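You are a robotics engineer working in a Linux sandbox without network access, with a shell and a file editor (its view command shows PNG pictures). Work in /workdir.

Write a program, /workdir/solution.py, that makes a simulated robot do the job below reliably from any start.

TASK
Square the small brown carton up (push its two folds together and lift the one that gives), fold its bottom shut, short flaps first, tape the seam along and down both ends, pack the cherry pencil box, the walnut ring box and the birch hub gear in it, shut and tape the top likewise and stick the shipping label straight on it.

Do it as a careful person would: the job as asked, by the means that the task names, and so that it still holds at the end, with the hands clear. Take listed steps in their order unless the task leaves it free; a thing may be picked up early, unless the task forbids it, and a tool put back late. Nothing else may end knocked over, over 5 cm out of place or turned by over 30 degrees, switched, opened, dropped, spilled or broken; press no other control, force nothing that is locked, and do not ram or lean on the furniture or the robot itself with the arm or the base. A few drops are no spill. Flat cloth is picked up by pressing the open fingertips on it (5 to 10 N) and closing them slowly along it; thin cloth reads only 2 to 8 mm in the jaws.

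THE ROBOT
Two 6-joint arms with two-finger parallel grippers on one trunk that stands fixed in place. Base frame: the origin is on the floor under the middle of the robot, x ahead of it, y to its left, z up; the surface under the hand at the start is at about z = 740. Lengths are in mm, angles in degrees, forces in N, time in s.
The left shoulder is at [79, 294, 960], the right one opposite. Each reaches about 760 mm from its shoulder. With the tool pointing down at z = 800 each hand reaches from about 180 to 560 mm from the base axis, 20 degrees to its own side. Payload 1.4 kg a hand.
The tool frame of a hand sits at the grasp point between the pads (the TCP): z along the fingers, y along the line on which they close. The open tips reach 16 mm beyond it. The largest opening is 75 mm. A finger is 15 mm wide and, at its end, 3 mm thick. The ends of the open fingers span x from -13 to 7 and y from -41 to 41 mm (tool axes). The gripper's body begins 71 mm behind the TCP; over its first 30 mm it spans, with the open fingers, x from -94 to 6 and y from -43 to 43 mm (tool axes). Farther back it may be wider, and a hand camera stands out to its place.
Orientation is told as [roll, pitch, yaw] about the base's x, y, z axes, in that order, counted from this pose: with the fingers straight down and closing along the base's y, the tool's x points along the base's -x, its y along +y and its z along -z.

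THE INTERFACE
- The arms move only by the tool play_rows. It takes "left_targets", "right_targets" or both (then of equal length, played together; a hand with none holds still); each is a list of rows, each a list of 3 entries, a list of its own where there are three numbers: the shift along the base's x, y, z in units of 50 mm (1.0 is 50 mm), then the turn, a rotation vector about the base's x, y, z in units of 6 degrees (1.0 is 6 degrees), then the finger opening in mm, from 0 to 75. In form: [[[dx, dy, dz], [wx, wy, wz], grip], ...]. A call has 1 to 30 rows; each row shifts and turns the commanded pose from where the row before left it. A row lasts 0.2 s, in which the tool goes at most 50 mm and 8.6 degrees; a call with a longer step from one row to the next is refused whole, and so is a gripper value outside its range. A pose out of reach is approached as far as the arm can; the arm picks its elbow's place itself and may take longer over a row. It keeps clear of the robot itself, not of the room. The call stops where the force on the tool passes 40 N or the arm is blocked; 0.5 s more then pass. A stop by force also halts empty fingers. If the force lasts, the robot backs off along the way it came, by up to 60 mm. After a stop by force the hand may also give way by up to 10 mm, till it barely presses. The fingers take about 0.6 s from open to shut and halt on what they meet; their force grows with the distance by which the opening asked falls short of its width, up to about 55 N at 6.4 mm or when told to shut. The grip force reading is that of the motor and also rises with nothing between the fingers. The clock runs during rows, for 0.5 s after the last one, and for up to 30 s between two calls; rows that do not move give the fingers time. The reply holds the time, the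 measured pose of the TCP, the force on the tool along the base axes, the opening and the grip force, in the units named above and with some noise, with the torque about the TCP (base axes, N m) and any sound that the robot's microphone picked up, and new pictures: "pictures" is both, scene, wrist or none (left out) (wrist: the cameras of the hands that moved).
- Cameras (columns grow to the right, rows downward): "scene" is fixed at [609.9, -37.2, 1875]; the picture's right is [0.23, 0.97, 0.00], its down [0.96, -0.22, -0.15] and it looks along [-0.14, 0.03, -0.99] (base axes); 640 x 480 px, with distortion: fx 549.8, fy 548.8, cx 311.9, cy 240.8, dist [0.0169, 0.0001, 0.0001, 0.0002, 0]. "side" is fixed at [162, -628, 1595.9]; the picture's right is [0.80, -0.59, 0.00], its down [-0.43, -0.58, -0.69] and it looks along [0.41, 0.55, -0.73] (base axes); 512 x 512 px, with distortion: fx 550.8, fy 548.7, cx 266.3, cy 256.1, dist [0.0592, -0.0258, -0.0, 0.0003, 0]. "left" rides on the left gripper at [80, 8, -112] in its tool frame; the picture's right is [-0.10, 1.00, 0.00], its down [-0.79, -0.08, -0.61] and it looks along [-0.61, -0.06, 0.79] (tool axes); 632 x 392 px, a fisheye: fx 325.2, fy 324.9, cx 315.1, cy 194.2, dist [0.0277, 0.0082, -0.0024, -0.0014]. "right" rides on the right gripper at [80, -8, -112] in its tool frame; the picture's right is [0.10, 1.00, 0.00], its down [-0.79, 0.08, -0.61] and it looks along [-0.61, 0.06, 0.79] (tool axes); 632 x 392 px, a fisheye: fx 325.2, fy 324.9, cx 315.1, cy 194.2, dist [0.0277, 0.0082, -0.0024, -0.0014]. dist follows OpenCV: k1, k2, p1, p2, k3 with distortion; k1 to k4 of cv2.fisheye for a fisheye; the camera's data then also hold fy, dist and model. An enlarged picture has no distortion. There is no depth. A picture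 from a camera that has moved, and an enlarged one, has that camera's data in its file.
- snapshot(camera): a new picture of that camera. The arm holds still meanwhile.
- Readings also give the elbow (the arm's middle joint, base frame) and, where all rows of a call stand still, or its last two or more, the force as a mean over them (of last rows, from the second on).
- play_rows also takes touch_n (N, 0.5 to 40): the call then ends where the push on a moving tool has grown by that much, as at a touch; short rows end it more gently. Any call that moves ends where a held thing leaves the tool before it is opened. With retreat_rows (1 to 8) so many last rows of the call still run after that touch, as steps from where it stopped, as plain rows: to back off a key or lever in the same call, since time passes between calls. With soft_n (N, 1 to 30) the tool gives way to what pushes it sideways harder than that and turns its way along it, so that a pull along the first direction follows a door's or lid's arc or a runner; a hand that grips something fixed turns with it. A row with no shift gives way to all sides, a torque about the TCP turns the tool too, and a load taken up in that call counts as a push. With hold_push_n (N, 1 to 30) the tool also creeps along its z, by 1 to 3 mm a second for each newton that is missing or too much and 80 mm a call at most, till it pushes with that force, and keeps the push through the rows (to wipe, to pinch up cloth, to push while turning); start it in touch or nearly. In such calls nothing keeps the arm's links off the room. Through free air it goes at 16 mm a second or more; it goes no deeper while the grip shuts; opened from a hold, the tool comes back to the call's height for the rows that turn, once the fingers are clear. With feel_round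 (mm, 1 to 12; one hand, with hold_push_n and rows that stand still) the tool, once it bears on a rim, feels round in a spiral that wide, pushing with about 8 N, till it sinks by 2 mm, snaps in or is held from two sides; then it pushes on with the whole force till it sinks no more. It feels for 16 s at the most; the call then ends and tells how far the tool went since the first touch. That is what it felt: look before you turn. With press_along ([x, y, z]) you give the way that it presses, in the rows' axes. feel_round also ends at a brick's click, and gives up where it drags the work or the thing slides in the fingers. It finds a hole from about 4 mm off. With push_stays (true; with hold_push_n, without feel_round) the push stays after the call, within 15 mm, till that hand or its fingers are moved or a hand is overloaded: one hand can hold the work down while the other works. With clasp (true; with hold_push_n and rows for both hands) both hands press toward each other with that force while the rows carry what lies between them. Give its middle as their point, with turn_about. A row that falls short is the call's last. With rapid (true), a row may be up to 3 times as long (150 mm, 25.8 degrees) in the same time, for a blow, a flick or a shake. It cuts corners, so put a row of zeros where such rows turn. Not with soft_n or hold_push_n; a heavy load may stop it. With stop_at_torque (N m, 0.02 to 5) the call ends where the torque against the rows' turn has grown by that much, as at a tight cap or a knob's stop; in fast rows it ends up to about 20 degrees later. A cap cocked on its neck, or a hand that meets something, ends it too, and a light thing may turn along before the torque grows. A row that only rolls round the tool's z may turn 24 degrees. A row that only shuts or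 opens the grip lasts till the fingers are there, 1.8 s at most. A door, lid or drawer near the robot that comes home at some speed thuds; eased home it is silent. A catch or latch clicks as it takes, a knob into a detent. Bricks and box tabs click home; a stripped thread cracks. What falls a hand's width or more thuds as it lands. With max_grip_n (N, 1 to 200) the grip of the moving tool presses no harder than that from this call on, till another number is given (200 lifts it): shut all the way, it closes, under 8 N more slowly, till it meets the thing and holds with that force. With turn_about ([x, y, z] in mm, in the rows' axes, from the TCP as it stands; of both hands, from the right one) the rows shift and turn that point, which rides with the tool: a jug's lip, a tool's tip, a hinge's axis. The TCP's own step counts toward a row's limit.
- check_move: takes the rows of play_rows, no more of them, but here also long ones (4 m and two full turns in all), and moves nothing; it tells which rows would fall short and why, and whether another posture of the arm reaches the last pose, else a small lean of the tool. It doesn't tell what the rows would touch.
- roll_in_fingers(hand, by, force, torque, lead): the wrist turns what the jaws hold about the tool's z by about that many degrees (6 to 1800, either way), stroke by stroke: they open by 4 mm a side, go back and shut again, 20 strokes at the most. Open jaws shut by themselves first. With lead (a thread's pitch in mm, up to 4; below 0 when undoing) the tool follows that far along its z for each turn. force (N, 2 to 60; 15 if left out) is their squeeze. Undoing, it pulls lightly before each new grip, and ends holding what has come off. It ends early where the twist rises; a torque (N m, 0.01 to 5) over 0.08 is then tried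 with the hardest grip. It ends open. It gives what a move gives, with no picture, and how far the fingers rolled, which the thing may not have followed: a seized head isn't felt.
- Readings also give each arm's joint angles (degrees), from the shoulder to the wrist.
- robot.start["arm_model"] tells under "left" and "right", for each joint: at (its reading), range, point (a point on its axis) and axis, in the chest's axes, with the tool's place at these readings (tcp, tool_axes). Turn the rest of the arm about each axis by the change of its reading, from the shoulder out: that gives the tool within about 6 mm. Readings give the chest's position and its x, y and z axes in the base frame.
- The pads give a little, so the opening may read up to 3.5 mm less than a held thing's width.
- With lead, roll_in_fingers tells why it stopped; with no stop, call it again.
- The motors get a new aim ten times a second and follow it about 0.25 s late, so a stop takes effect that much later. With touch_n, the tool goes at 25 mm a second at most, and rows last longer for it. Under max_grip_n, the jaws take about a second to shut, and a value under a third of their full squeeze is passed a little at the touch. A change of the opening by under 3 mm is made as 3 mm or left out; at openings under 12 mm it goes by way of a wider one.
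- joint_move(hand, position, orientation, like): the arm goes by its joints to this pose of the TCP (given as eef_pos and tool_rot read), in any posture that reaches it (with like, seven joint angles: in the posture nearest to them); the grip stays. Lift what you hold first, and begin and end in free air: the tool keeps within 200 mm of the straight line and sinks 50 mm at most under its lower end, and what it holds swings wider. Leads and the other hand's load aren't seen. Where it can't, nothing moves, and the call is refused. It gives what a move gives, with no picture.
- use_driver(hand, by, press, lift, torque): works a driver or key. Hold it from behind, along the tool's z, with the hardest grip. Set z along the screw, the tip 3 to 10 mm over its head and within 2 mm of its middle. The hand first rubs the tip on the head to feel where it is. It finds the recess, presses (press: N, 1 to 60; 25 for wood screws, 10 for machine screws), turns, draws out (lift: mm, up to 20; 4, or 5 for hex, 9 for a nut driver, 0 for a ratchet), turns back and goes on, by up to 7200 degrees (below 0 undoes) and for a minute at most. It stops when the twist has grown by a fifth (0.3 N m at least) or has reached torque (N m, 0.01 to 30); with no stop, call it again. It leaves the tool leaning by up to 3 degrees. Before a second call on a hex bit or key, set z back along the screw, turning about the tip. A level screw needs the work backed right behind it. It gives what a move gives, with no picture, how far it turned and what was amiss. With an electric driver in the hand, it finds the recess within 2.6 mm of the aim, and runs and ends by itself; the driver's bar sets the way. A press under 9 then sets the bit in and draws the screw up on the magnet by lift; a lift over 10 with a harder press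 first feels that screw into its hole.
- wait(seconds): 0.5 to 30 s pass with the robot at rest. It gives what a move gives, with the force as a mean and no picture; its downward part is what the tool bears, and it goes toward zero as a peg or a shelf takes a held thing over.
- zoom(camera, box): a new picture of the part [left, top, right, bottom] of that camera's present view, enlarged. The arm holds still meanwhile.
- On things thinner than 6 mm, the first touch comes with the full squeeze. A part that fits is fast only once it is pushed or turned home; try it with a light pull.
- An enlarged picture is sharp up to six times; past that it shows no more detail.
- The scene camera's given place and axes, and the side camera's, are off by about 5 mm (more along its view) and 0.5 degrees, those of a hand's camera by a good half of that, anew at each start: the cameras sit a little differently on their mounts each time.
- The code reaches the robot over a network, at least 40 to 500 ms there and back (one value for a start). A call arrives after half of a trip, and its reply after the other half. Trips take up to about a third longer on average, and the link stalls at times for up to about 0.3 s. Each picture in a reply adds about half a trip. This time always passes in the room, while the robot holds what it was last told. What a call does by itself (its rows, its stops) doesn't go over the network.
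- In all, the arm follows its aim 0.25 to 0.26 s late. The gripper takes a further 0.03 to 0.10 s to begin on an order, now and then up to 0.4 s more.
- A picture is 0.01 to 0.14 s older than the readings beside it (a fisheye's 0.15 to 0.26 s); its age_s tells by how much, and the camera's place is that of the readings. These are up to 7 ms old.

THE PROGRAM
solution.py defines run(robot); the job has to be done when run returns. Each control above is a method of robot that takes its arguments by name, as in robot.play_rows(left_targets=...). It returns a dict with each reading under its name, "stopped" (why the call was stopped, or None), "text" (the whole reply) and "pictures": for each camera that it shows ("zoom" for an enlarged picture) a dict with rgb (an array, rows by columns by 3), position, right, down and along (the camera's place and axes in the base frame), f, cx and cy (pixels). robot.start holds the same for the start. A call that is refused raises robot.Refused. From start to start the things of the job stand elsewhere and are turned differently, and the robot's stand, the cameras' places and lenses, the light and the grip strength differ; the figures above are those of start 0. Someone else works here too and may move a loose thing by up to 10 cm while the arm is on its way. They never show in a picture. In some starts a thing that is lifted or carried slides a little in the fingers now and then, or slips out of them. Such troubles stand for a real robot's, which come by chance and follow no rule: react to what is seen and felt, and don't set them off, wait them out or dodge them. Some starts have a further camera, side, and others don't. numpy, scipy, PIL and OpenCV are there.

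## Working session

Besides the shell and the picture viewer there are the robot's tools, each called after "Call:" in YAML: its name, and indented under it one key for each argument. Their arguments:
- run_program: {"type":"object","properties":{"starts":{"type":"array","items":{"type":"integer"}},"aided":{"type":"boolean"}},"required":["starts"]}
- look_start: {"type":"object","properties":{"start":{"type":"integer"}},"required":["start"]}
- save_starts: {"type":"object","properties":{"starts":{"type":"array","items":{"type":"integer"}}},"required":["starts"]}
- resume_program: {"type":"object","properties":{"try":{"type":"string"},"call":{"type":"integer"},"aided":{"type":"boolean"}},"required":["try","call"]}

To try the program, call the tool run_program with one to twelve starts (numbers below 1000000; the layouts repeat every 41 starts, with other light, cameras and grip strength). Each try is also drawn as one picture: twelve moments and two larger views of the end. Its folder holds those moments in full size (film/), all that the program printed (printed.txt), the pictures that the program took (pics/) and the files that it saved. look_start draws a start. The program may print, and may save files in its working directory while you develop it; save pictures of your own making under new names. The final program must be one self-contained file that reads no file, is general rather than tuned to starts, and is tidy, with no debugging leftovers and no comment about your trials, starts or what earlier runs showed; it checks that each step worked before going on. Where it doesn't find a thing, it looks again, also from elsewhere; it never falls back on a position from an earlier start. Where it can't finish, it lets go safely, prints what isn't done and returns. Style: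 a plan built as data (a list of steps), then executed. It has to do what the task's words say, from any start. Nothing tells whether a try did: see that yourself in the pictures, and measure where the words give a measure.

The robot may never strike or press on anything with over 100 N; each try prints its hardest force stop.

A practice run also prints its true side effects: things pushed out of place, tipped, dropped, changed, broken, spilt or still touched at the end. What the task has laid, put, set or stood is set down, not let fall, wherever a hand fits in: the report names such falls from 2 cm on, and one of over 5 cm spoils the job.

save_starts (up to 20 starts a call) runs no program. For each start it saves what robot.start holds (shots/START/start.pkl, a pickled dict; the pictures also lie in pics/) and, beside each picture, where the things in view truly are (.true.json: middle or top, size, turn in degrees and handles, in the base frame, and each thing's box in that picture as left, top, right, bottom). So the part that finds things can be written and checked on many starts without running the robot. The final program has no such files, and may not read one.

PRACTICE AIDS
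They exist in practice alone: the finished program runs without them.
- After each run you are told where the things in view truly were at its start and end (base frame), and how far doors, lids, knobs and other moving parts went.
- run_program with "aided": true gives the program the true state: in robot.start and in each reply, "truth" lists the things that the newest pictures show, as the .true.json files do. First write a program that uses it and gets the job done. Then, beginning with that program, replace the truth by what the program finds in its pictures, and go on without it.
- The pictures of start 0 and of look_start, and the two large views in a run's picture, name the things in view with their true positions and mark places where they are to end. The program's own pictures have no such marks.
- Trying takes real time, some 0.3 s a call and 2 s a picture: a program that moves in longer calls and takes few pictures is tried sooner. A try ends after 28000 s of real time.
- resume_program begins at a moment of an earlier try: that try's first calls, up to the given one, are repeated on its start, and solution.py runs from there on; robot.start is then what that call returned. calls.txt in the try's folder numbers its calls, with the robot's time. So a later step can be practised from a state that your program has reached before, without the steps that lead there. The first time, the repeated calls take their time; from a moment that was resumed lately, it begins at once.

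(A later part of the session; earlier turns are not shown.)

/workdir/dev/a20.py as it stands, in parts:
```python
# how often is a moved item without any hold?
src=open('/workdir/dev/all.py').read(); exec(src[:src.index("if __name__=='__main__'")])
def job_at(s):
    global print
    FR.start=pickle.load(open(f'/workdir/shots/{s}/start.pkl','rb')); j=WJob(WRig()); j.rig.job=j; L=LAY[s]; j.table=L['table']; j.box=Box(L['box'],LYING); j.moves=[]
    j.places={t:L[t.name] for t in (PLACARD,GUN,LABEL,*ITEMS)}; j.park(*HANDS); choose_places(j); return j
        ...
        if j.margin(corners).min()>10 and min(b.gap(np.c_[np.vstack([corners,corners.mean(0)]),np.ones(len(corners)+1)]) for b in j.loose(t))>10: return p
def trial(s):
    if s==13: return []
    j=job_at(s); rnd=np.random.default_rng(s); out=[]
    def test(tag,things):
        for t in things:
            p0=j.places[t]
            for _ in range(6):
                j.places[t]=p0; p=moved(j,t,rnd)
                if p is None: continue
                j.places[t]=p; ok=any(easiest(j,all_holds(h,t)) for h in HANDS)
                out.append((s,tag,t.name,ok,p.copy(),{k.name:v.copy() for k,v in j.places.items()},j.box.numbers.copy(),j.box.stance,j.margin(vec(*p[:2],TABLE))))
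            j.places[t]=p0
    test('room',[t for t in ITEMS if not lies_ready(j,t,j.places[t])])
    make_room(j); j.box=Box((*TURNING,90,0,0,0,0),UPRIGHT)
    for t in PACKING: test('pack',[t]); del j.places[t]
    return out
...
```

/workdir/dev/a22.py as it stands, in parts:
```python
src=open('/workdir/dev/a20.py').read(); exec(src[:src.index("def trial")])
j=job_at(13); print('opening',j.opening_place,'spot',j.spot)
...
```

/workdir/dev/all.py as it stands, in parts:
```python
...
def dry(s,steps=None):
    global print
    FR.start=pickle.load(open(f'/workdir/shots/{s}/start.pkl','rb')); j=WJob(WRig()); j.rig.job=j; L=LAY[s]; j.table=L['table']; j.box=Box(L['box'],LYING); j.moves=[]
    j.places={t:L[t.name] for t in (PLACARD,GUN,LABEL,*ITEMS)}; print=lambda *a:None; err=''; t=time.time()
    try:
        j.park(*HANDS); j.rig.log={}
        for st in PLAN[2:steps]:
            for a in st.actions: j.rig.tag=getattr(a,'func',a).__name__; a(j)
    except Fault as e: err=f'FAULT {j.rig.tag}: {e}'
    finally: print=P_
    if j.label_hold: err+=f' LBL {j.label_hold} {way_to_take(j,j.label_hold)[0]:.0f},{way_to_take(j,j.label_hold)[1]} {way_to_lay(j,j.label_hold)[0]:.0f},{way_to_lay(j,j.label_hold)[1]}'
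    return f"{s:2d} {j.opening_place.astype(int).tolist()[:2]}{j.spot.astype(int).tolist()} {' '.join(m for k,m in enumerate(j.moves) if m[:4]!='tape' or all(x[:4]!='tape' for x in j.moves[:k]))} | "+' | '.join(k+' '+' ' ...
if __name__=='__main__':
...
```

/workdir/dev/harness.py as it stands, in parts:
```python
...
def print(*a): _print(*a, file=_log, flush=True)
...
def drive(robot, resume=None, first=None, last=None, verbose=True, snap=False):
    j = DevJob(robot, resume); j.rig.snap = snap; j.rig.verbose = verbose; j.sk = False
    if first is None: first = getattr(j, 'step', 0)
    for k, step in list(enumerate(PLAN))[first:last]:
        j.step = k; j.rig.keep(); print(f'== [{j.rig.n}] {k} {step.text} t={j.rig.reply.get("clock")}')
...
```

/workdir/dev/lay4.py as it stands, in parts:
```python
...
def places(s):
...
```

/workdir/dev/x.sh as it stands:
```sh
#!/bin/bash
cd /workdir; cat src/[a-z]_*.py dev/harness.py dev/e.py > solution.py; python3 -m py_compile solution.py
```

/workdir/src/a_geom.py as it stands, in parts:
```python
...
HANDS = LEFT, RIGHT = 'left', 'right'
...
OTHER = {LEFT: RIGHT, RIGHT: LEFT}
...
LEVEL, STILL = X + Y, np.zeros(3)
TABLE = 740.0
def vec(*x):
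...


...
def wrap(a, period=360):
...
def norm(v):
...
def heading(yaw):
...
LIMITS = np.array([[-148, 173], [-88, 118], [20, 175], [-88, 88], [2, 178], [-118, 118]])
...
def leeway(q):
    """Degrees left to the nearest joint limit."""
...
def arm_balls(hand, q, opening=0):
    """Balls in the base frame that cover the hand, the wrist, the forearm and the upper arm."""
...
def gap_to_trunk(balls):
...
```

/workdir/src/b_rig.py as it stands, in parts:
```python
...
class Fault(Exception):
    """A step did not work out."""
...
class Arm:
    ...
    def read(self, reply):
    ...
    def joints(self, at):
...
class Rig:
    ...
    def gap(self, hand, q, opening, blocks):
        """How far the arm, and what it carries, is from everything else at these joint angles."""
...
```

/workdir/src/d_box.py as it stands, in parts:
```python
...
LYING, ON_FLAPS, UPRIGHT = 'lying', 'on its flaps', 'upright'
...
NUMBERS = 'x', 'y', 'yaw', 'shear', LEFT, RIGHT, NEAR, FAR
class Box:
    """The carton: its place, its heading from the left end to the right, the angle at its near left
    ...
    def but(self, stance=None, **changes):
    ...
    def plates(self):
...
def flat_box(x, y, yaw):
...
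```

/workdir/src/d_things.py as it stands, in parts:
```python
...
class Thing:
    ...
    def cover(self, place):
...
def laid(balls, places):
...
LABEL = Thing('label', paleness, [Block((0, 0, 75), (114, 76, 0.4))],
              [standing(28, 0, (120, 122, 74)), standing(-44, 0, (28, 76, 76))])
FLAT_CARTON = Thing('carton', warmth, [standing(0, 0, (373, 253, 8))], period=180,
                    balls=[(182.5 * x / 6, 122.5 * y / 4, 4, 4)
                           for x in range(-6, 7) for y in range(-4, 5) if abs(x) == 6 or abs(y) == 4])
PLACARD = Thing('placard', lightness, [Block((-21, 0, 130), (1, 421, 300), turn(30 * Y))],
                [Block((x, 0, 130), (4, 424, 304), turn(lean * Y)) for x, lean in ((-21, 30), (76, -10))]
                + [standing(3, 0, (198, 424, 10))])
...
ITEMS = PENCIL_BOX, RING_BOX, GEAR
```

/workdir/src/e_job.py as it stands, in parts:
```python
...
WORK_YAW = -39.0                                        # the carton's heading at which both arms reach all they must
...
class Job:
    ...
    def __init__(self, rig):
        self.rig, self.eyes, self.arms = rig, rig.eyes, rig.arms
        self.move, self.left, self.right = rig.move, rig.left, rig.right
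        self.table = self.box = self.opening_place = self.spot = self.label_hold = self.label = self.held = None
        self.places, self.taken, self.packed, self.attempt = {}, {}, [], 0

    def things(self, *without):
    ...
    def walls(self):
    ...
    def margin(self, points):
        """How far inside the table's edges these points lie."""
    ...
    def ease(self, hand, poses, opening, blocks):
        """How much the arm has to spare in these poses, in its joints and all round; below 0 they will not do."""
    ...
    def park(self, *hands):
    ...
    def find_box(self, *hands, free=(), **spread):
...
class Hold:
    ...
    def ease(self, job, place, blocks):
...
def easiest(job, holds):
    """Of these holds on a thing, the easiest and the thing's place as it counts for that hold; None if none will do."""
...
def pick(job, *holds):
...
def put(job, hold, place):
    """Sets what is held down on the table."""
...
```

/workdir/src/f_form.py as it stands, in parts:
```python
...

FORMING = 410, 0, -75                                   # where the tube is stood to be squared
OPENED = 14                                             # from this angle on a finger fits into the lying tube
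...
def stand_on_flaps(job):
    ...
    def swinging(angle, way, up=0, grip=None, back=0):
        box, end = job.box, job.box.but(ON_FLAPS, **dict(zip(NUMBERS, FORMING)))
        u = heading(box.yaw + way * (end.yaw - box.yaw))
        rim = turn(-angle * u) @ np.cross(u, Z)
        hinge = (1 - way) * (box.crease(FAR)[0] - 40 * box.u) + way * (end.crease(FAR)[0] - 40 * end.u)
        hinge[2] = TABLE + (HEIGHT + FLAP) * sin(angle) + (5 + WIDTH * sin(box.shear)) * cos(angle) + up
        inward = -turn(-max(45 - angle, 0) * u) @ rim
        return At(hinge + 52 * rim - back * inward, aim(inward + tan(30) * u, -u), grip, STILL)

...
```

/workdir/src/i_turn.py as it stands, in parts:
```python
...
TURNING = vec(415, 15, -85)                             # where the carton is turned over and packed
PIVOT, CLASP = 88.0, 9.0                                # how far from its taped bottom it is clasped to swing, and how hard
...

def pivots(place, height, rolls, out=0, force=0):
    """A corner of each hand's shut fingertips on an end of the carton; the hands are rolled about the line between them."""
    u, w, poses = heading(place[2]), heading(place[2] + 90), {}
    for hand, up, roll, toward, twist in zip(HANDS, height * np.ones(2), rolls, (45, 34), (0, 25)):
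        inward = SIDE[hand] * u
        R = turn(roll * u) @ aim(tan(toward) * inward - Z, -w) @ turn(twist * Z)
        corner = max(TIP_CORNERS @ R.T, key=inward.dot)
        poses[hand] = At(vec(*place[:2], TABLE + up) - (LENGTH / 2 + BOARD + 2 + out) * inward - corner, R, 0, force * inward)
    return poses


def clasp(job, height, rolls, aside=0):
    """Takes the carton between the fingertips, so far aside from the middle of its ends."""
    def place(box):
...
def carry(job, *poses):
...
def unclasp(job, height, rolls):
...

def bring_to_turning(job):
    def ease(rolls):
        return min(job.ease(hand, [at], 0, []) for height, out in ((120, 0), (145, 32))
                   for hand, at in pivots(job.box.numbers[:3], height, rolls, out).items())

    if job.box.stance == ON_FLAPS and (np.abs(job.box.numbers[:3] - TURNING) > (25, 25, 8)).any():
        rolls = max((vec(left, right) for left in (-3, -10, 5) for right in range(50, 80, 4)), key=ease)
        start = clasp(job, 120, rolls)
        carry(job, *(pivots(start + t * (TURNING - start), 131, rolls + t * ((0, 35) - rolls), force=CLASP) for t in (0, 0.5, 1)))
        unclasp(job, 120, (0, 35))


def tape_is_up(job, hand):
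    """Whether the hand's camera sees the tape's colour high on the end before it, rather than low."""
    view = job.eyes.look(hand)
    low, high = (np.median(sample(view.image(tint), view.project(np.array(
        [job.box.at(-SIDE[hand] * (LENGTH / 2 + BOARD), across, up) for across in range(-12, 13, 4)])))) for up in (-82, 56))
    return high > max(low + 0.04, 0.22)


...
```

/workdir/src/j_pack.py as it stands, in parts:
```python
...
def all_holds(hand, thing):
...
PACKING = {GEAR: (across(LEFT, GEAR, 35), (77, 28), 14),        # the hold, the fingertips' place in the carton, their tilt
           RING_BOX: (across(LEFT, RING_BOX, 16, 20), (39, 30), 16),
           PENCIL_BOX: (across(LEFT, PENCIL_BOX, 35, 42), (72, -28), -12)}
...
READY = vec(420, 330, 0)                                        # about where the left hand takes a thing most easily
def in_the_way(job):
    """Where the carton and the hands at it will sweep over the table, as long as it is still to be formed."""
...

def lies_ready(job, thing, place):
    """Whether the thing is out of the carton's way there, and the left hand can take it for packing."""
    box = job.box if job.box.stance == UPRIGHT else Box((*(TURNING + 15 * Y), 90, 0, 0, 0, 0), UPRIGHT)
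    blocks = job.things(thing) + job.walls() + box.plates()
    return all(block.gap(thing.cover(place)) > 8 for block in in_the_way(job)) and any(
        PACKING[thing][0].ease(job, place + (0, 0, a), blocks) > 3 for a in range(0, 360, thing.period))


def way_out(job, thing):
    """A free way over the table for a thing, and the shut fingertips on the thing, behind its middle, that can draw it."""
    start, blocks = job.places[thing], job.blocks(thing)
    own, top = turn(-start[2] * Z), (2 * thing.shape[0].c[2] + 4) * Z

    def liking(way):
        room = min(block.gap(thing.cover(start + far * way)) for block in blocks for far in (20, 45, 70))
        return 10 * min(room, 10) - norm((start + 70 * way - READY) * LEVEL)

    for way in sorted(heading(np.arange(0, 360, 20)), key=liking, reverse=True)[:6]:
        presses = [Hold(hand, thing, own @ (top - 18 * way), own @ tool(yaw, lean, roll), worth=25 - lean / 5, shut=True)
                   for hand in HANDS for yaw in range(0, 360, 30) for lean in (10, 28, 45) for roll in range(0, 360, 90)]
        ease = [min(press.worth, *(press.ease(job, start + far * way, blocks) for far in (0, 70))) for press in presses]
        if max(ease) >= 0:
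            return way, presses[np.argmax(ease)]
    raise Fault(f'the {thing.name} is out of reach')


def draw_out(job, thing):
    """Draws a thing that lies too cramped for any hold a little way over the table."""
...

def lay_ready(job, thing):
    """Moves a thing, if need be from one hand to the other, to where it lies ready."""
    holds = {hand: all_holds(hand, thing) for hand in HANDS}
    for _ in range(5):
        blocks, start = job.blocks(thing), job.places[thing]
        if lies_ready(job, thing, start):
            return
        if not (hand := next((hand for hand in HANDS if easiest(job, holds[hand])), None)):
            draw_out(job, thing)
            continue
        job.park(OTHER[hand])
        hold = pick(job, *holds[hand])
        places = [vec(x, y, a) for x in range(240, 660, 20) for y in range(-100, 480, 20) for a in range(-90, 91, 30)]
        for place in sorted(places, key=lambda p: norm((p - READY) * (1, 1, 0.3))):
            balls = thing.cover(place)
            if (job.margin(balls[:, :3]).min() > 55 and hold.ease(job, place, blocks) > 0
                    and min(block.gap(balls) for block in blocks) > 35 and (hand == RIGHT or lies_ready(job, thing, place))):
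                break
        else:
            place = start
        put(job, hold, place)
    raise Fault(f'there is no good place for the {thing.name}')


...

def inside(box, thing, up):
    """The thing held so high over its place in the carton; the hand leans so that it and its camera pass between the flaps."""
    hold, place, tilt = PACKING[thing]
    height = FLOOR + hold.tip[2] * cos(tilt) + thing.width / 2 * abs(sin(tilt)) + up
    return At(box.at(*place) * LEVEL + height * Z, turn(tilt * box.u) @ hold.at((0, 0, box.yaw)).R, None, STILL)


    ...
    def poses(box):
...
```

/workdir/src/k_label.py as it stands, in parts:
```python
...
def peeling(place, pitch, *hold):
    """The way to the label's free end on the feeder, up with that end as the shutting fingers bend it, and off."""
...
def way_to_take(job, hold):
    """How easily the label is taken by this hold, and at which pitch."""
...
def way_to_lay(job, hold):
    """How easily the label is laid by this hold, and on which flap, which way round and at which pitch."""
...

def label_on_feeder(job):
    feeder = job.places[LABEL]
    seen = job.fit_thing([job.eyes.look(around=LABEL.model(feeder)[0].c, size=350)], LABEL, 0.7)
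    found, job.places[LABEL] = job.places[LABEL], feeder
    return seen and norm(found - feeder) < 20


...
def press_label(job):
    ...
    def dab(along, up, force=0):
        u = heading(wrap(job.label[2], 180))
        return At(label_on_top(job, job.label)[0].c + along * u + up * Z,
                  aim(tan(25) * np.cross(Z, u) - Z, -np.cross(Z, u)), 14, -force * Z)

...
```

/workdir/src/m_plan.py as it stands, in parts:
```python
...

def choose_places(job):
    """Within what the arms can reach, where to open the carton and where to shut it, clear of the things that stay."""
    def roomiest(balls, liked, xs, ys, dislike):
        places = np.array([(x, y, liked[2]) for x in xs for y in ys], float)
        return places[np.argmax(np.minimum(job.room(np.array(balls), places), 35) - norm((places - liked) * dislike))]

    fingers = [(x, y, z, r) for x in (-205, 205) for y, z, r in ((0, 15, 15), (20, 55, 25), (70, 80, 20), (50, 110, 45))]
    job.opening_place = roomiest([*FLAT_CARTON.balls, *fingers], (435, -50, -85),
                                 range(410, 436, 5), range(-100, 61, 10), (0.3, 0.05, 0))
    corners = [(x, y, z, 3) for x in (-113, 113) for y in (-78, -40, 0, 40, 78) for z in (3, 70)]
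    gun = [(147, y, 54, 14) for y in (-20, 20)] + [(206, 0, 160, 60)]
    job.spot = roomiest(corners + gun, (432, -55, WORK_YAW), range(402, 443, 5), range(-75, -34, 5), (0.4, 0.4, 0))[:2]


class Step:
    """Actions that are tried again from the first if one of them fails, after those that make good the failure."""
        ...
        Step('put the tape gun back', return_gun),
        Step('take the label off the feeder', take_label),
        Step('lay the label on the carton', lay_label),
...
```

```bash
cd /workdir && cat > dev/a23.py <<'E'
src=open('/workdir/dev/a20.py').read(); exec(src[:src.index("def trial")])
import copy as cp
def fresh():
    j=job_at(13)
    for t in ITEMS: del j.places[t]
    return j
def worst(j):
    m={}
    for v in j.rig.log.values():
        for k,x in v.items(): m[k]=min(m.get(k,999),x)
    return m
def score(m): return min([20]+[x*4+8 if 'J' in k else x-25 if k=='fore' else x for k,x in m.items()])
def run(j,acts):
    j.rig.log={}
    try:
        for a in acts: j.rig.tag=getattr(a,'func',a).__name__; a(j)
    except Fault as e: return -99,f'{j.rig.tag}: {e}'
    m=worst(j); return score(m),m
def t_open(p):
    global FORMING
    j=fresh(); j.opening_place=vec(*p); j.box=flat_box(*p); j.rig.log={}
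    r=run(j,[open_flat]); ends=np.array([j.box.middle*LEVEL+s*215*j.box.u+TABLE*Z for s in (-1,1)]); return (*r,p,int(j.margin(ends).min()))
def t_form(p):
    global FORMING
    j=fresh(); FORMING=p; j.box=flat_box(435,-100,p[2]-10).but(shear=28)
    return (*run(j,[stand_on_flaps,square_up,partial(crease_short_flap,flap=RIGHT),partial(crease_short_flap,flap=LEFT)]),p)
def t_turn(p):
    global TURNING
    j=fresh(); TURNING=vec(*p); j.box=Box((432,-55,-39,90,90,90,90,90),ON_FLAPS)
    r=run(j,[bring_to_turning,turn_over]); b=Box((*p,90,0,0,0,0),UPRIGHT)
    return (*r,p,int(j.ease(LEFT,[inside(b,t,up) for t in PACKING for up in (0,195)],75,j.walls())))
if __name__=='__main__':
    import multiprocessing as mp
    with mp.get_context('fork').Pool(2) as P:
        for f,G in ((t_open,itertools.product((390,420,450),(-150,-120,-90,-60),(-95,-85,-70,-55))),(t_form,itertools.product((380,410),(-90,-60,-30,0),(-75,-60))),(t_turn,itertools.product((380,410,440),(-90,-60,-30),(-85,-70,-55)))):
            R=sorted(P.map(f,list(G)),key=lambda r:-r[0]); print(f.__name__)
            for r in R[:7]: print('  ',r)
E
time python3 dev/a23.py 2>&1 | cut -c1-200
```

```text
t_open
   (20, {}, (390, -150, -95), 71)
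   (20, {}, (390, -150, -85), 43)
   (20, {}, (390, -150, -70), 11)
   (20, {}, (390, -120, -85), 21)
   (20, {}, (390, -120, -70), -9)
   (20, {}, (390, -90, -85), 0)
   (20, {}, (390, -90, -70), -31)
t_form
   (20, {}, (380, -90, -60))
   (20, {}, (380, -60, -75))
   (20, {}, (380, -60, -60))
   (20, {}, (380, -30, -75))
   (20, {}, (380, -30, -60))
   (20, {}, (380, 0, -75))
   (20, {}, (380, 0, -60))
t_turn
   (20, {}, (380, -90, -85), -63)
   (20, {}, (380, -60, -85), -2)
   (20, {}, (410, -90, -85), -69)
   (20, {}, (410, -90, -70), -73)
   (20, {}, (410, -60, -70), -65)
   (20, {}, (410, -30, -70), -57)
   (20, {}, (440, -90, -70), -80)
real	0m24.581s
user	0m40.118s
sys	0m0.497s
```

```bash
cd /workdir && cp -r src src_bak17 && python3 - <<'E'
import re
def sub(p,*pairs):
    s=open(p).read()
    for a,b in pairs:
        assert a in s,(p,a); s=s.replace(a,b)
    open(p,'w').write(s)
sub('src/e_job.py',("self.table = self.box = self.opening_place = self.spot = self.label_hold = self.label = self.held = None",
 "self.table = self.box = self.label_hold = self.label = self.held = None\n        self.opening_place = self.forming = self.turning = self.spot = None"))
sub('src/f_form.py',("FORMING = 410, 0, -75                                   # where","FORMING = vec(410, 0, -75)                              # where"),("zip(NUMBERS, FORMING)","zip(NUMBERS, job.forming)"))
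s=open('src/i_turn.py').read(); a=s.index('def pivots'); s=s[:a]+s[a:].replace('TURNING','job.turning')
s=s.replace('''        carry(job, *(pivots(start + t * (job.turning - start), 131, rolls + t * ((0, 35) - rolls), force=CLASP) for t in (0, 0.5, 1)))''','''        way = job.turning - start
        carry(job, *(pivots(start + t * way, 131, rolls + t * ((0, 35) - rolls), force=CLASP) for t in (0, 0.5, 1)))''')
open('src/i_turn.py','w').write(s)
s=open('src/j_pack.py').read().replace('FORMING','job.forming').replace('TURNING','job.turning')
a=s.index('def lies_ready'); b=s.index('def way_out')
s=s[:a]+'''def lies_aside(job, thing, place):
    return all(block.gap(thing.cover(place)) > 8 for block in in_the_way(job))


def lies_ready(job, thing, place):
    """Whether the thing is out of the carton's way there, and the left hand can take it for packing."""
    box = job.box if job.box.stance == UPRIGHT else Box((*(job.turning + 15 * Y), 90, 0, 0, 0, 0), UPRIGHT)
    blocks = job.things(thing) + job.walls() + box.plates()
    return lies_aside(job, thing, place) and any(
        PACKING[thing][0].ease(job, place + (0, 0, a), blocks) > 3 for a in range(0, 360, thing.period))


def free_places(job, thing):
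    """Places on the table where a thing is well clear of all else, the handiest first."""
    places = np.array(list(itertools.product(range(240, 660, 20), range(-560, 480, 20), range(-90, 91, 30))), float)
    balls = thing.cover(places)
    room = np.min([block.gap(balls) for block in job.blocks(thing)], 0)
    places = places[(job.margin(balls[..., :3]).min(-1) > 55) & (room > 35)]
    return places[np.argsort(norm((places - READY) * (1, 1, 0.3)), kind='stable')]


'''+s[b:]
a=s.index('def lay_ready'); b=s.index('def inside')
s=s[:a]+'''def bring(job, thing, lies_well, hands):
    """Moves a thing until it lies well. The second hand only passes it to the first."""
    holds = {hand: all_holds(hand, thing) for hand in hands}
    for _ in range(5):
        if lies_well(job, thing, job.places[thing]):
            return
        if not (hand := next((hand for hand in hands if easiest(job, holds[hand])), None)):
            draw_out(job, thing)
            continue
        job.park(OTHER[hand])
        hold = pick(job, *holds[hand])
        blocks = job.blocks()

        def will_do(place):
            if hand == hands[0]:
                return lies_well(job, thing, place)
            return any(other.ease(job, place, blocks) > 3 for other in holds[hands[0]])

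        places = (place for place in free_places(job, thing) if hold.ease(job, place, blocks) > 0 and will_do(place))
        put(job, hold, next(places, job.taken[thing][-1]))
    raise Fault(f'there is no good place for the {thing.name}')


def make_room(job):
    """Lays the goods ready for packing, or merely aside where the table has no such place left."""
    for thing in sorted(ITEMS, key=lambda item: -job.places[item][1]):
        if any(lies_ready(job, thing, place) for place in (job.places[thing], *free_places(job, thing))):
            bring(job, thing, lies_ready, (LEFT, RIGHT))
        else:
            bring(job, thing, lies_aside, (RIGHT, LEFT))
    job.park(*HANDS)


'''+s[b:]
s=s.replace("    lay_ready(job, thing)\n    pick(job, hold)","    bring(job, thing, lies_ready, (LEFT, RIGHT))\n    pick(job, hold)")
open('src/j_pack.py','w').write(s)
sub('src/m_plan.py',('''def choose_places(job):
    """Within what the arms can reach, where to open the carton and where to shut it, clear of the things that stay."""
''','''def off_the_wall(job):
    """How far the carton's places must give way, so that the left arm stays clear of the walls."""
    def room(shift):
        q = job.left.joints(pivots(TURNING + shift, 145, (0, 35), 35)[LEFT])
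        return min(15, *(wall.gap(arm_balls(LEFT, q)) for wall in job.walls()))

    return max(np.linspace((0, 0, 0), (-48, -80, 0), 9), key=room)


def choose_places(job):
    """Within what the arms can reach, where to open, form, turn and shut the carton, clear of the things that stay."""
'''),('''    fingers = [(x, y, z, r)''','''    shift = off_the_wall(job)
    job.forming, job.turning = FORMING + shift, TURNING + shift
    fingers = [(x, y, z, r)'''),('''(435, -50, -85),
                                 range(410, 436, 5), range(-100, 61, 10), (0.3, 0.05, 0))''','''shift + (435, -50, -85), shift[0] + np.arange(410, 436, 5),
                                 shift[1] + np.arange(-100, 61, 10), (0.3, 0.05, 0))'''))
E
grep -n "TURNING\|FORMING" src/*.py | grep -v FOR_TURN | cut -c1-120; bash dev/x.sh
sed -i 's/return f"{s:2d} {j.opening_place/return f"{s:2d} T{j.turning.astype(int).tolist()[:2]} {j.opening_place/' dev/all.py
time python3 dev/all.py 13 28 11 14 38 5 | cut -c1-700
```

```text
src/f_form.py:4:FORMING = vec(410, 0, -75)                              # where the tube is stood to be squared
src/i_turn.py:4:TURNING = vec(415, 15, -85)                             # where the carton is turned over and packed
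src/m_plan.py:7:        q = job.left.joints(pivots(TURNING + shift, 145, (0, 35), 35)[LEFT])
src/m_plan.py:20:    job.forming, job.turning = FORMING + shift, TURNING + shift
13 T[373, -55] [393, -80][432, -55] pencR[512,75,77] pencR[512,75,77] pencR[512,75,77] pencR[512,75,77] pencR[512,75,77] |  FAULT make_room: there is no good place for the pencil box
28 T[415, 15] [425, 0][422, -55] pencL[420,320,0] ringL[280,260,0] hubL[560,320,0] tapeR[342,-545,14] |   LBL (-50, 1) 7,35 8,(35, 180, 30)
11 T[415, 15] [435, -50][432, -55] ringL[420,320,0] pencL[320,320,-90] tapeR[424,-565,26] |   LBL (-40, 1) 6,14 6,(35, 180, 44)
14 T[415, 15] [435, -50][432, -55] ringL[420,320,0] pencL[320,320,-90] hubL[520,320,30] tapeR[426,-591,22] | make_room l:ring=7  LBL (20, -1) 8,28 1,(-35, 0, 23)
38 T[415, 15] [435, -50][432, -55] pencL[420,320,0] ringL[280,260,0] hubL[560,320,0] tapeR[454,-628,20] |   LBL (-40, 1) 8,28 6,(35, 180, 44)
 5 T[415, 15] [435, -30][432, -55] pencL[420,320,0] hubL[540,400,0] ringL[280,380,0] tapeR[418,-562,30] | make_room l:wall=8 | pack l:wall=8  LBL (-40, 1) 6,42 6,(35, 180, 44)
real	0m41.087s
user	0m59.568s
sys	0m0.499s
```

```bash
cd /workdir && sed -i 's/range(-560, 480, 20)/range(-800, 480, 20)/' src/j_pack.py && bash dev/x.sh && time python3 dev/all.py 13 | cut -c1-900
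```

```text
13 T[373, -55] [393, -80][432, -55] pencR[280,-580,-60] ringR[340,-720,0] hubL[560,100,0] tapeR[-107,-644,-16] ringR[460,140,0] pencR[520,-160,-90] pencL[520,120,-30] | make_room rtrunk=9 r:wall=8 | open_flat l:wall=4 | stand_on_flaps ltrunk=11 | pack fore=-44 l:wall=-1 FAULT take_label: the label is out of reach
real	0m30.923s
user	0m26.869s
sys	0m0.228s
```

```bash
cd /workdir && cat > dev/a24.py <<'E'
src=open('/workdir/dev/a20.py').read(); exec(src[:src.index("def trial")])
j=job_at(13)
for t in ITEMS: del j.places[t]
H=list(itertools.product(range(-50,51,10),(-1,1)))
for p in ((432,-55,-39),(432,-55,-60),(400,-100,-39),(400,-100,-70),(373,-55,-85),(420,-120,-20),(432,-55,-20)):
    j.box=Box((*p,90,90,90,90,90),UPRIGHT)
    print(p,[(h,round(way_to_lay(j,h)[0]),way_to_lay(j,h)[1]) for h in ((0,1),(-10,1),(10,1),(-20,1))])
j.box=Box((432,-55,-39,90,90,90,90,90),UPRIGHT)
print([(h,round(way_to_take(j,h)[0]),round(way_to_lay(j,h)[0])) for h in H])
for pitch in (28,35,42,49,56):
    for h in ((0,1),(-20,1),(-40,1),(20,1),(0,-1),(20,-1),(-20,-1)):
        path=peeling(j.places[LABEL],pitch,*h); q=np.array([j.right.joints(a) for a in path]); m=np.minimum(q-LIMITS[:,0],LIMITS[:,1]-q).min(0); b=arm_balls(RIGHT,q,30)
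        print(f'{pitch}{h} J{m.argmin()+1}:{m.min():.0f} t{gap_to_trunk(b).min():.0f} g{min(x.gap(b).min() for x in j.blocks(LABEL)):.0f}'.replace(', ',','),end=' | ')
    print()
E
python3 dev/a24.py
```

```text
(432, -55, -39) [((0, 1), -90, (-35, 0, 23)), ((-10, 1), -73, (-35, 0, 23)), ((10, 1), -110, (35, 0, 44)), ((-20, 1), -81, (-35, 0, 30))]
(432, -55, -60) [((0, 1), -75, (-35, 0, 37)), ((-10, 1), -11, (-35, 180, 44)), ((10, 1), -73, (-35, 0, 30)), ((-20, 1), 6, (-35, 180, 44))]
(400, -100, -39) [((0, 1), -87, (-35, 0, 23)), ((-10, 1), -72, (-35, 0, 23)), ((10, 1), -110, (-35, 0, 30)), ((-20, 1), -74, (-35, 0, 30))]
(400, -100, -70) [((0, 1), -10, (-35, 180, 44)), ((-10, 1), 5, (-35, 180, 44)), ((10, 1), -67, (-35, 0, 37)), ((-20, 1), 8, (35, 180, 30))]
(373, -55, -85) [((0, 1), 8, (35, 180, 23)), ((-10, 1), 8, (35, 180, 23)), ((10, 1), 4, (-35, 180, 37)), ((-20, 1), 8, (35, 180, 23))]
(420, -120, -20) [((0, 1), -95, (-35, 0, 44)), ((-10, 1), -100, (-35, 0, 23)), ((10, 1), -76, (-35, 0, 23)), ((-20, 1), -99, (35, 0, 23))]
(432, -55, -20) [((0, 1), -102, (-35, 0, 44)), ((-10, 1), -108, (-35, 0, 30)), ((10, 1), -84, (-35, 0, 23)), ((-20, 1), -91, (35, 0, 23))]
[((-50, -1), -128, -108), ((-50, 1), -58, 8), ((-40, -1), -80, -80), ((-40, 1), -45, 6), ((-30, -1), -105, -69), ((-30, 1), -28, -57), ((-20, -1), -93, -68), ((-20, 1), -11, -81), ((-10, -1), -75, -71), ((-10, 1), 2, -73), ((0, -1), -65, -26), ((0, 1), 5, -90), ((10, -1), -62, -3), ((10, 1), -2, -110), ((20, -1), -65, 1), ((20, 1), -12, -106), ((30, -1), -69, 1), ((30, 1), -64, -81), ((40, -1), -75, 2), ((40, 1), -77, -64), ((50, -1), -84, 2), ((50, 1), -95, -55)]
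28(0,1) J1:10 t3 g15 | 28(-20,1) J1:1 t-15 g31 | 28(-40,1) J1:-7 t-39 g51 | 28(20,1) J4:-10 t36 g5 | 28(0,-1) J6:-40 t-9 g43 | 28(20,-1) J6:-29 t24 g23 | 28(-20,-1) J6:-59 t-28 g52 | 
35(0,1) J1:13 t17 g22 | 35(-20,1) J1:5 t-5 g37 | 35(-40,1) J1:-4 t-34 g53 | 35(20,1) J4:-5 t45 g11 | 35(0,-1) J6:-47 t-8 g46 | 35(20,-1) J6:-37 t26 g30 | 35(-20,-1) J6:-60 t-27 g52 | 
42(0,1) J1:16 t31 g29 | 42(-20,1) J1:9 t5 g44 | 42(-40,1) J1:1 t-29 g54 | 42(20,1) J4:-2 t57 g17 | 42(0,-1) J6:-53 t-0 g48 | 42(20,-1) J6:-44 t33 g35 | 42(-20,-1) J6:-56 t-26 g52 | 
49(0,1) J1:19 t43 g36 | 49(-20,1) J1:13 t14 g48 | 49(-40,1) J1:7 t-24 g53 | 49(20,1) J4:-1 t68 g23 | 49(0,-1) J6:-60 t10 g49 | 49(20,-1) J6:-51 t41 g39 | 49(-20,-1) J6:-59 t-18 g52 | 
56(0,1) J4:19 t54 g42 | 56(-20,1) J1:18 t22 g50 | 56(-40,1) J3:9 t-20 g54 | 56(20,1) J4:-1 t68 g28 | 56(0,-1) J6:-59 t18 g50 | 56(20,-1) J6:-58 t48 g44 | 56(-20,-1) J6:-60 t-10 g52 | 
```

```bash
cd /workdir && sed -n '/^def shift_box/,/^def bring_to_shutting/p' src/g_flaps.py src/f_form.py; sed -n '/^def bring_to_shutting/,/^$/p' src/g_flaps.py src/f_form.py; sed -n '/^def check_shut/,/^def start_afresh/p' src/h_tape.py | head -30
```

```text
def shift_box(job, place):
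    take_short_flap(job, RIGHT, place)
    job.let_go(RIGHT)
    job.find_box(RIGHT, free=[RIGHT], shear=3, right=5)


def bring_to_shutting(job):
def bring_to_shutting(job):
    if job.box[RIGHT] < 35 and off_its_spot(job):
        shift_box(job, (*job.spot, WORK_YAW))

def check_shut(job):
    """Between flaps that have sprung open, the dark inside would show."""
    box = job.find_box(free=HANDS, shear=2)
    view = job.eyes.look(around=box.at(), size=330)
    pixels = view.project(np.array([[box.at(along, across, 3) for along in range(-24, 25, 8)] for across in range(-60, 61, 4)]))
    profile = sample(view.rgb[..., 0], pixels).mean(1)
    if (profile < 0.45 * np.percentile(profile, 75))[view.shows(pixels).all(1)].any():
        raise Fault('the flaps have sprung open')


TAPING = tape_top, tape_left_end, cut_tape
```

```bash
cd /workdir && python3 - <<'E'
def sub(p,*pairs):
    s=open(p).read()
    for a,b in pairs:
        assert a in s,(p,a); s=s.replace(a,b)
    open(p,'w').write(s)
s=open('src/i_turn.py').read(); a=s.index('def bring_to_turning'); b=s.index('def tape_is_up')
s=s[:a]+'''def carry_to_turning(job, height):
    """Carries the carton, clasped at this height, to its turning place."""
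    def ease(rolls):
        return min(job.ease(hand, [at], 0, []) for up, out in ((0, 0), (25, 32))
                   for hand, at in pivots(job.box.numbers[:3], height + up, rolls, out).items())

    rolls = max((vec(left, right) for left in (-3, -10, 5) for right in range(50, 80, 4)), key=ease)
    start = clasp(job, height, rolls)
    way = job.turning - start
    carry(job, *(pivots(start + t * way, height + 11, rolls + t * ((0, 35) - rolls), force=CLASP) for t in (0, 0.5, 1)))
    unclasp(job, height, (0, 35))


def off_turning(job):
    return (np.abs(job.box.numbers[:3] - job.turning) > (25, 25, 8)).any()


def bring_to_turning(job):
    if job.box.stance == ON_FLAPS and off_turning(job):
        carry_to_turning(job, 120)


'''+s[b:]
open('src/i_turn.py','w').write(s)
sub('src/j_pack.py',('''    far_off = (np.abs(job.box.numbers[:3] - job.turning) > (25, 25, 8)).any()
    if min(map(job.left.leeway, poses(nudged))) < 2 or far_off and''','''    if min(map(job.left.leeway, poses(nudged))) < 2 or off_turning(job) and'''),
 ("    bring(job, thing, lies_ready, (LEFT, RIGHT))\n    pick(job, hold)","    bring(job, thing, lies_ready, (LEFT, RIGHT))\n    job.park(RIGHT)\n    pick(job, hold)"))
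sub('src/k_label.py',('''def label_on_feeder(job):''','''def hold_for_label(job):
    """The hold by which the label is best taken and laid; None if none will do."""
    job.find_box(free=HANDS, shear=2)
    ease, hold = max((min(way_to_take(job, hold)[0], way_to_lay(job, hold)[0]) - abs(hold[0]) / 30, hold)
                     for hold in itertools.product(range(-50, 51, 10), (-1, 1)))
    return hold if ease > -12 else None


def bring_to_labelling(job):
    if not hold_for_label(job):
        carry_to_turning(job, 80)
        job.park(*HANDS)


def label_on_feeder(job):'''),('''    job.find_box(free=HANDS, shear=2)
    ease, hold = max((min(way_to_take(job, hold)[0], way_to_lay(job, hold)[0]) - abs(hold[0]) / 30, hold)
                     for hold in itertools.product(range(-50, 51, 10), (-1, 1)))
    if ease < -12:
        raise''','''    if not (hold := hold_for_label(job)):
        raise'''),("u = heading(wrap(job.label[2], 180))","u = heading(WORK_YAW + wrap(job.label[2] - WORK_YAW, 180))"))
sub('src/m_plan.py',("        Step('take the label off","        Step('turn the carton for the label', bring_to_labelling),\n        Step('take the label off"),
('''    def roomiest(balls, liked, xs, ys, dislike):
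        places = np.array([(x, y, liked[2]) for x in xs for y in ys], float)
        return places[np.argmax(np.minimum(job.room(np.array(balls), places), 35) - norm((places - liked) * dislike))]
''','''    def roomiest(balls, on_table, liked, xs, ys, dislike):
        places = np.array([(x, y, liked[2]) for x in xs for y in ys], float)
        room = np.minimum(job.room(np.array(balls), places), job.margin(laid(np.array(on_table), places)[..., :3]).min(-1) - 20)
        return places[np.argmax(np.minimum(room, 35) - norm((places - liked) * dislike))]
'''),('''roomiest([*FLAT_CARTON.balls, *fingers], shift + (435, -50, -85), shift[0] + np.arange(410, 436, 5),
                                 shift[1] + np.arange(-100, 61, 10), (0.3, 0.05, 0))''','''roomiest([*FLAT_CARTON.balls, *fingers], fingers[::4], shift + (435, -50, -85),
                                 shift[0] + np.arange(410, 436, 5), shift[1] + np.arange(-100, 61, 10), (0.3, 0.05, 0))'''),
("roomiest(corners + gun, (432, -55, WORK_YAW), range(402, 443, 5), range(-75, -34, 5), (0.4, 0.4, 0))[:2]","roomiest(corners + gun, [(0, 0, 0, 0)], (432, -55, WORK_YAW),\n                        range(402, 443, 5), range(-75, -34, 5), (0.4, 0.4, 0))[:2]"))
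E
bash dev/x.sh && time python3 dev/all.py > dev/all2.txt; grep -E "^13|FAULT" dev/all2.txt | cut -c1-900; cut -c1-14 dev/all2.txt | awk '{print $2,$3}' | sort | uniq -c
```

```text
13 T[373, -55] [393, -110][432, -55] pencR[280,-580,-60] ringR[340,-720,0] hubL[480,160,0] tapeR[-107,-644,-16] ringR[460,140,0] pencR[520,-160,-90] pencL[520,120,-30] | make_room rtrunk=9 r:wall=8 | stand_on_flaps ltrunk=11 | pack l:wall=8 | bring_to_labelling r:plac=0  LBL (0, 1) 5,42 8,(35, 180, 23)
      1 T[373, -55]
     39 T[415, 15]
real	4m3.488s
user	7m6.931s
sys	0m1.999s
```

```bash
cd /workdir && cat > dev/a25.py <<'E'
src=open('/workdir/dev/a20.py').read(); exec(src[:src.index("def trial")])
j=job_at(13); p=vec(432,-55,-39)
for h in (80,120):
  for r in range(40,92,8):
    o=[]
    for up,out in ((0,0),(25,32)):
        at=pivots(p,h+up,(-3,r),out)[RIGHT]; q=j.right.joints(at); b=arm_balls(RIGHT,q)
        o.append(f"lee {leeway(q):.0f} plac {min(x.gap(b) for x in PLACARD.blocks(j.places[PLACARD])):.0f} trunk {gap_to_trunk(b):.0f} tab {(b[4:,2]-b[4:,3]).min()-TABLE:.0f}")
    print(h,r,o)
E
python3 dev/a25.py; grep -c "plac=" dev/all2.txt; grep -o "[a-z_]* [^|]*plac=[-0-9]*" dev/all2.txt | awk '{print $1,$NF}' | sort | uniq -c | sort -rn | head
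```

```text
80 40 ['lee 14 plac 34 trunk 80 tab 93', 'lee -15 plac 49 trunk 81 tab 150']
80 48 ['lee 26 plac 29 trunk 79 tab 86', 'lee -8 plac 17 trunk 82 tab 118']
80 56 ['lee 26 plac 24 trunk 78 tab 66', 'lee 18 plac 5 trunk 80 tab 91']
80 64 ['lee 20 plac 19 trunk 78 tab 45', 'lee 19 plac -2 trunk 79 tab 70']
80 72 ['lee 13 plac 15 trunk 77 tab 24', 'lee 13 plac -8 trunk 78 tab 49']
80 80 ['lee 7 plac 15 trunk 77 tab 4', 'lee 7 plac -13 trunk 78 tab 29']
80 88 ['lee 2 plac 27 trunk 78 tab -14', 'lee 0 plac 6 trunk 77 tab 11']
120 40 ['lee 4 plac 53 trunk 80 tab 133', 'lee -18 plac 73 trunk 81 tab 199']
120 48 ['lee 19 plac 49 trunk 78 tab 126', 'lee -11 plac 46 trunk 81 tab 168']
120 56 ['lee 26 plac 44 trunk 77 tab 106', 'lee 8 plac 25 trunk 80 tab 131']
120 64 ['lee 20 plac 39 trunk 77 tab 85', 'lee 19 plac 18 trunk 78 tab 110']
120 72 ['lee 13 plac 35 trunk 76 tab 64', 'lee 13 plac 12 trunk 78 tab 89']
120 80 ['lee 7 plac 35 trunk 76 tab 44', 'lee 7 plac 7 trunk 77 tab 69']
120 88 ['lee 2 plac 47 trunk 76 tab 26', 'lee 0 plac 26 trunk 76 tab 51']
2
      1 stand_on_flaps C:plac=9
      1 bring_to_labelling r:plac=0
```

```bash
cd /workdir && sed -i 's/return min(job.ease(hand, \[at\], 0, \[\]) for up, out in ((0, 0), (25, 32))/return min(job.ease(hand, [at], 0, job.things(*ITEMS)) for up, out in ((0, 0), (25, 32))/' src/i_turn.py && grep -n "job.things(\*ITEMS)" src/i_turn.py && cat > dev/e.py <<'E'
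def exp(robot):
    drive(robot, verbose=False)
E
bash dev/x.sh && python3 dev/all.py 13 22 | cut -c1-400; cp -r src src_bak18
```

```text
53:        return min(job.ease(hand, [at], 0, job.things(*ITEMS)) for up, out in ((0, 0), (25, 32))
13 T[373, -55] [393, -110][432, -55] pencR[280,-580,-60] ringR[340,-720,0] hubL[480,160,0] tapeR[-107,-644,-16] ringR[460,140,0] pencR[520,-160,-90] pencL[520,120,-30] | make_room rtrunk=9 r:wall=8 | stand_on_flaps ltrunk=11 | pack l:wall=8 | bring_to_labelling r:plac=6  LBL (0, 1) 5,42 8,(35, 180, 23)
22 T[415, 15] [435, -20][432, -55] ringL[340,300,0] tapeR[435,-466,32] |   LBL (20, -1) 8,28 1,(-35, 0, 23)
```

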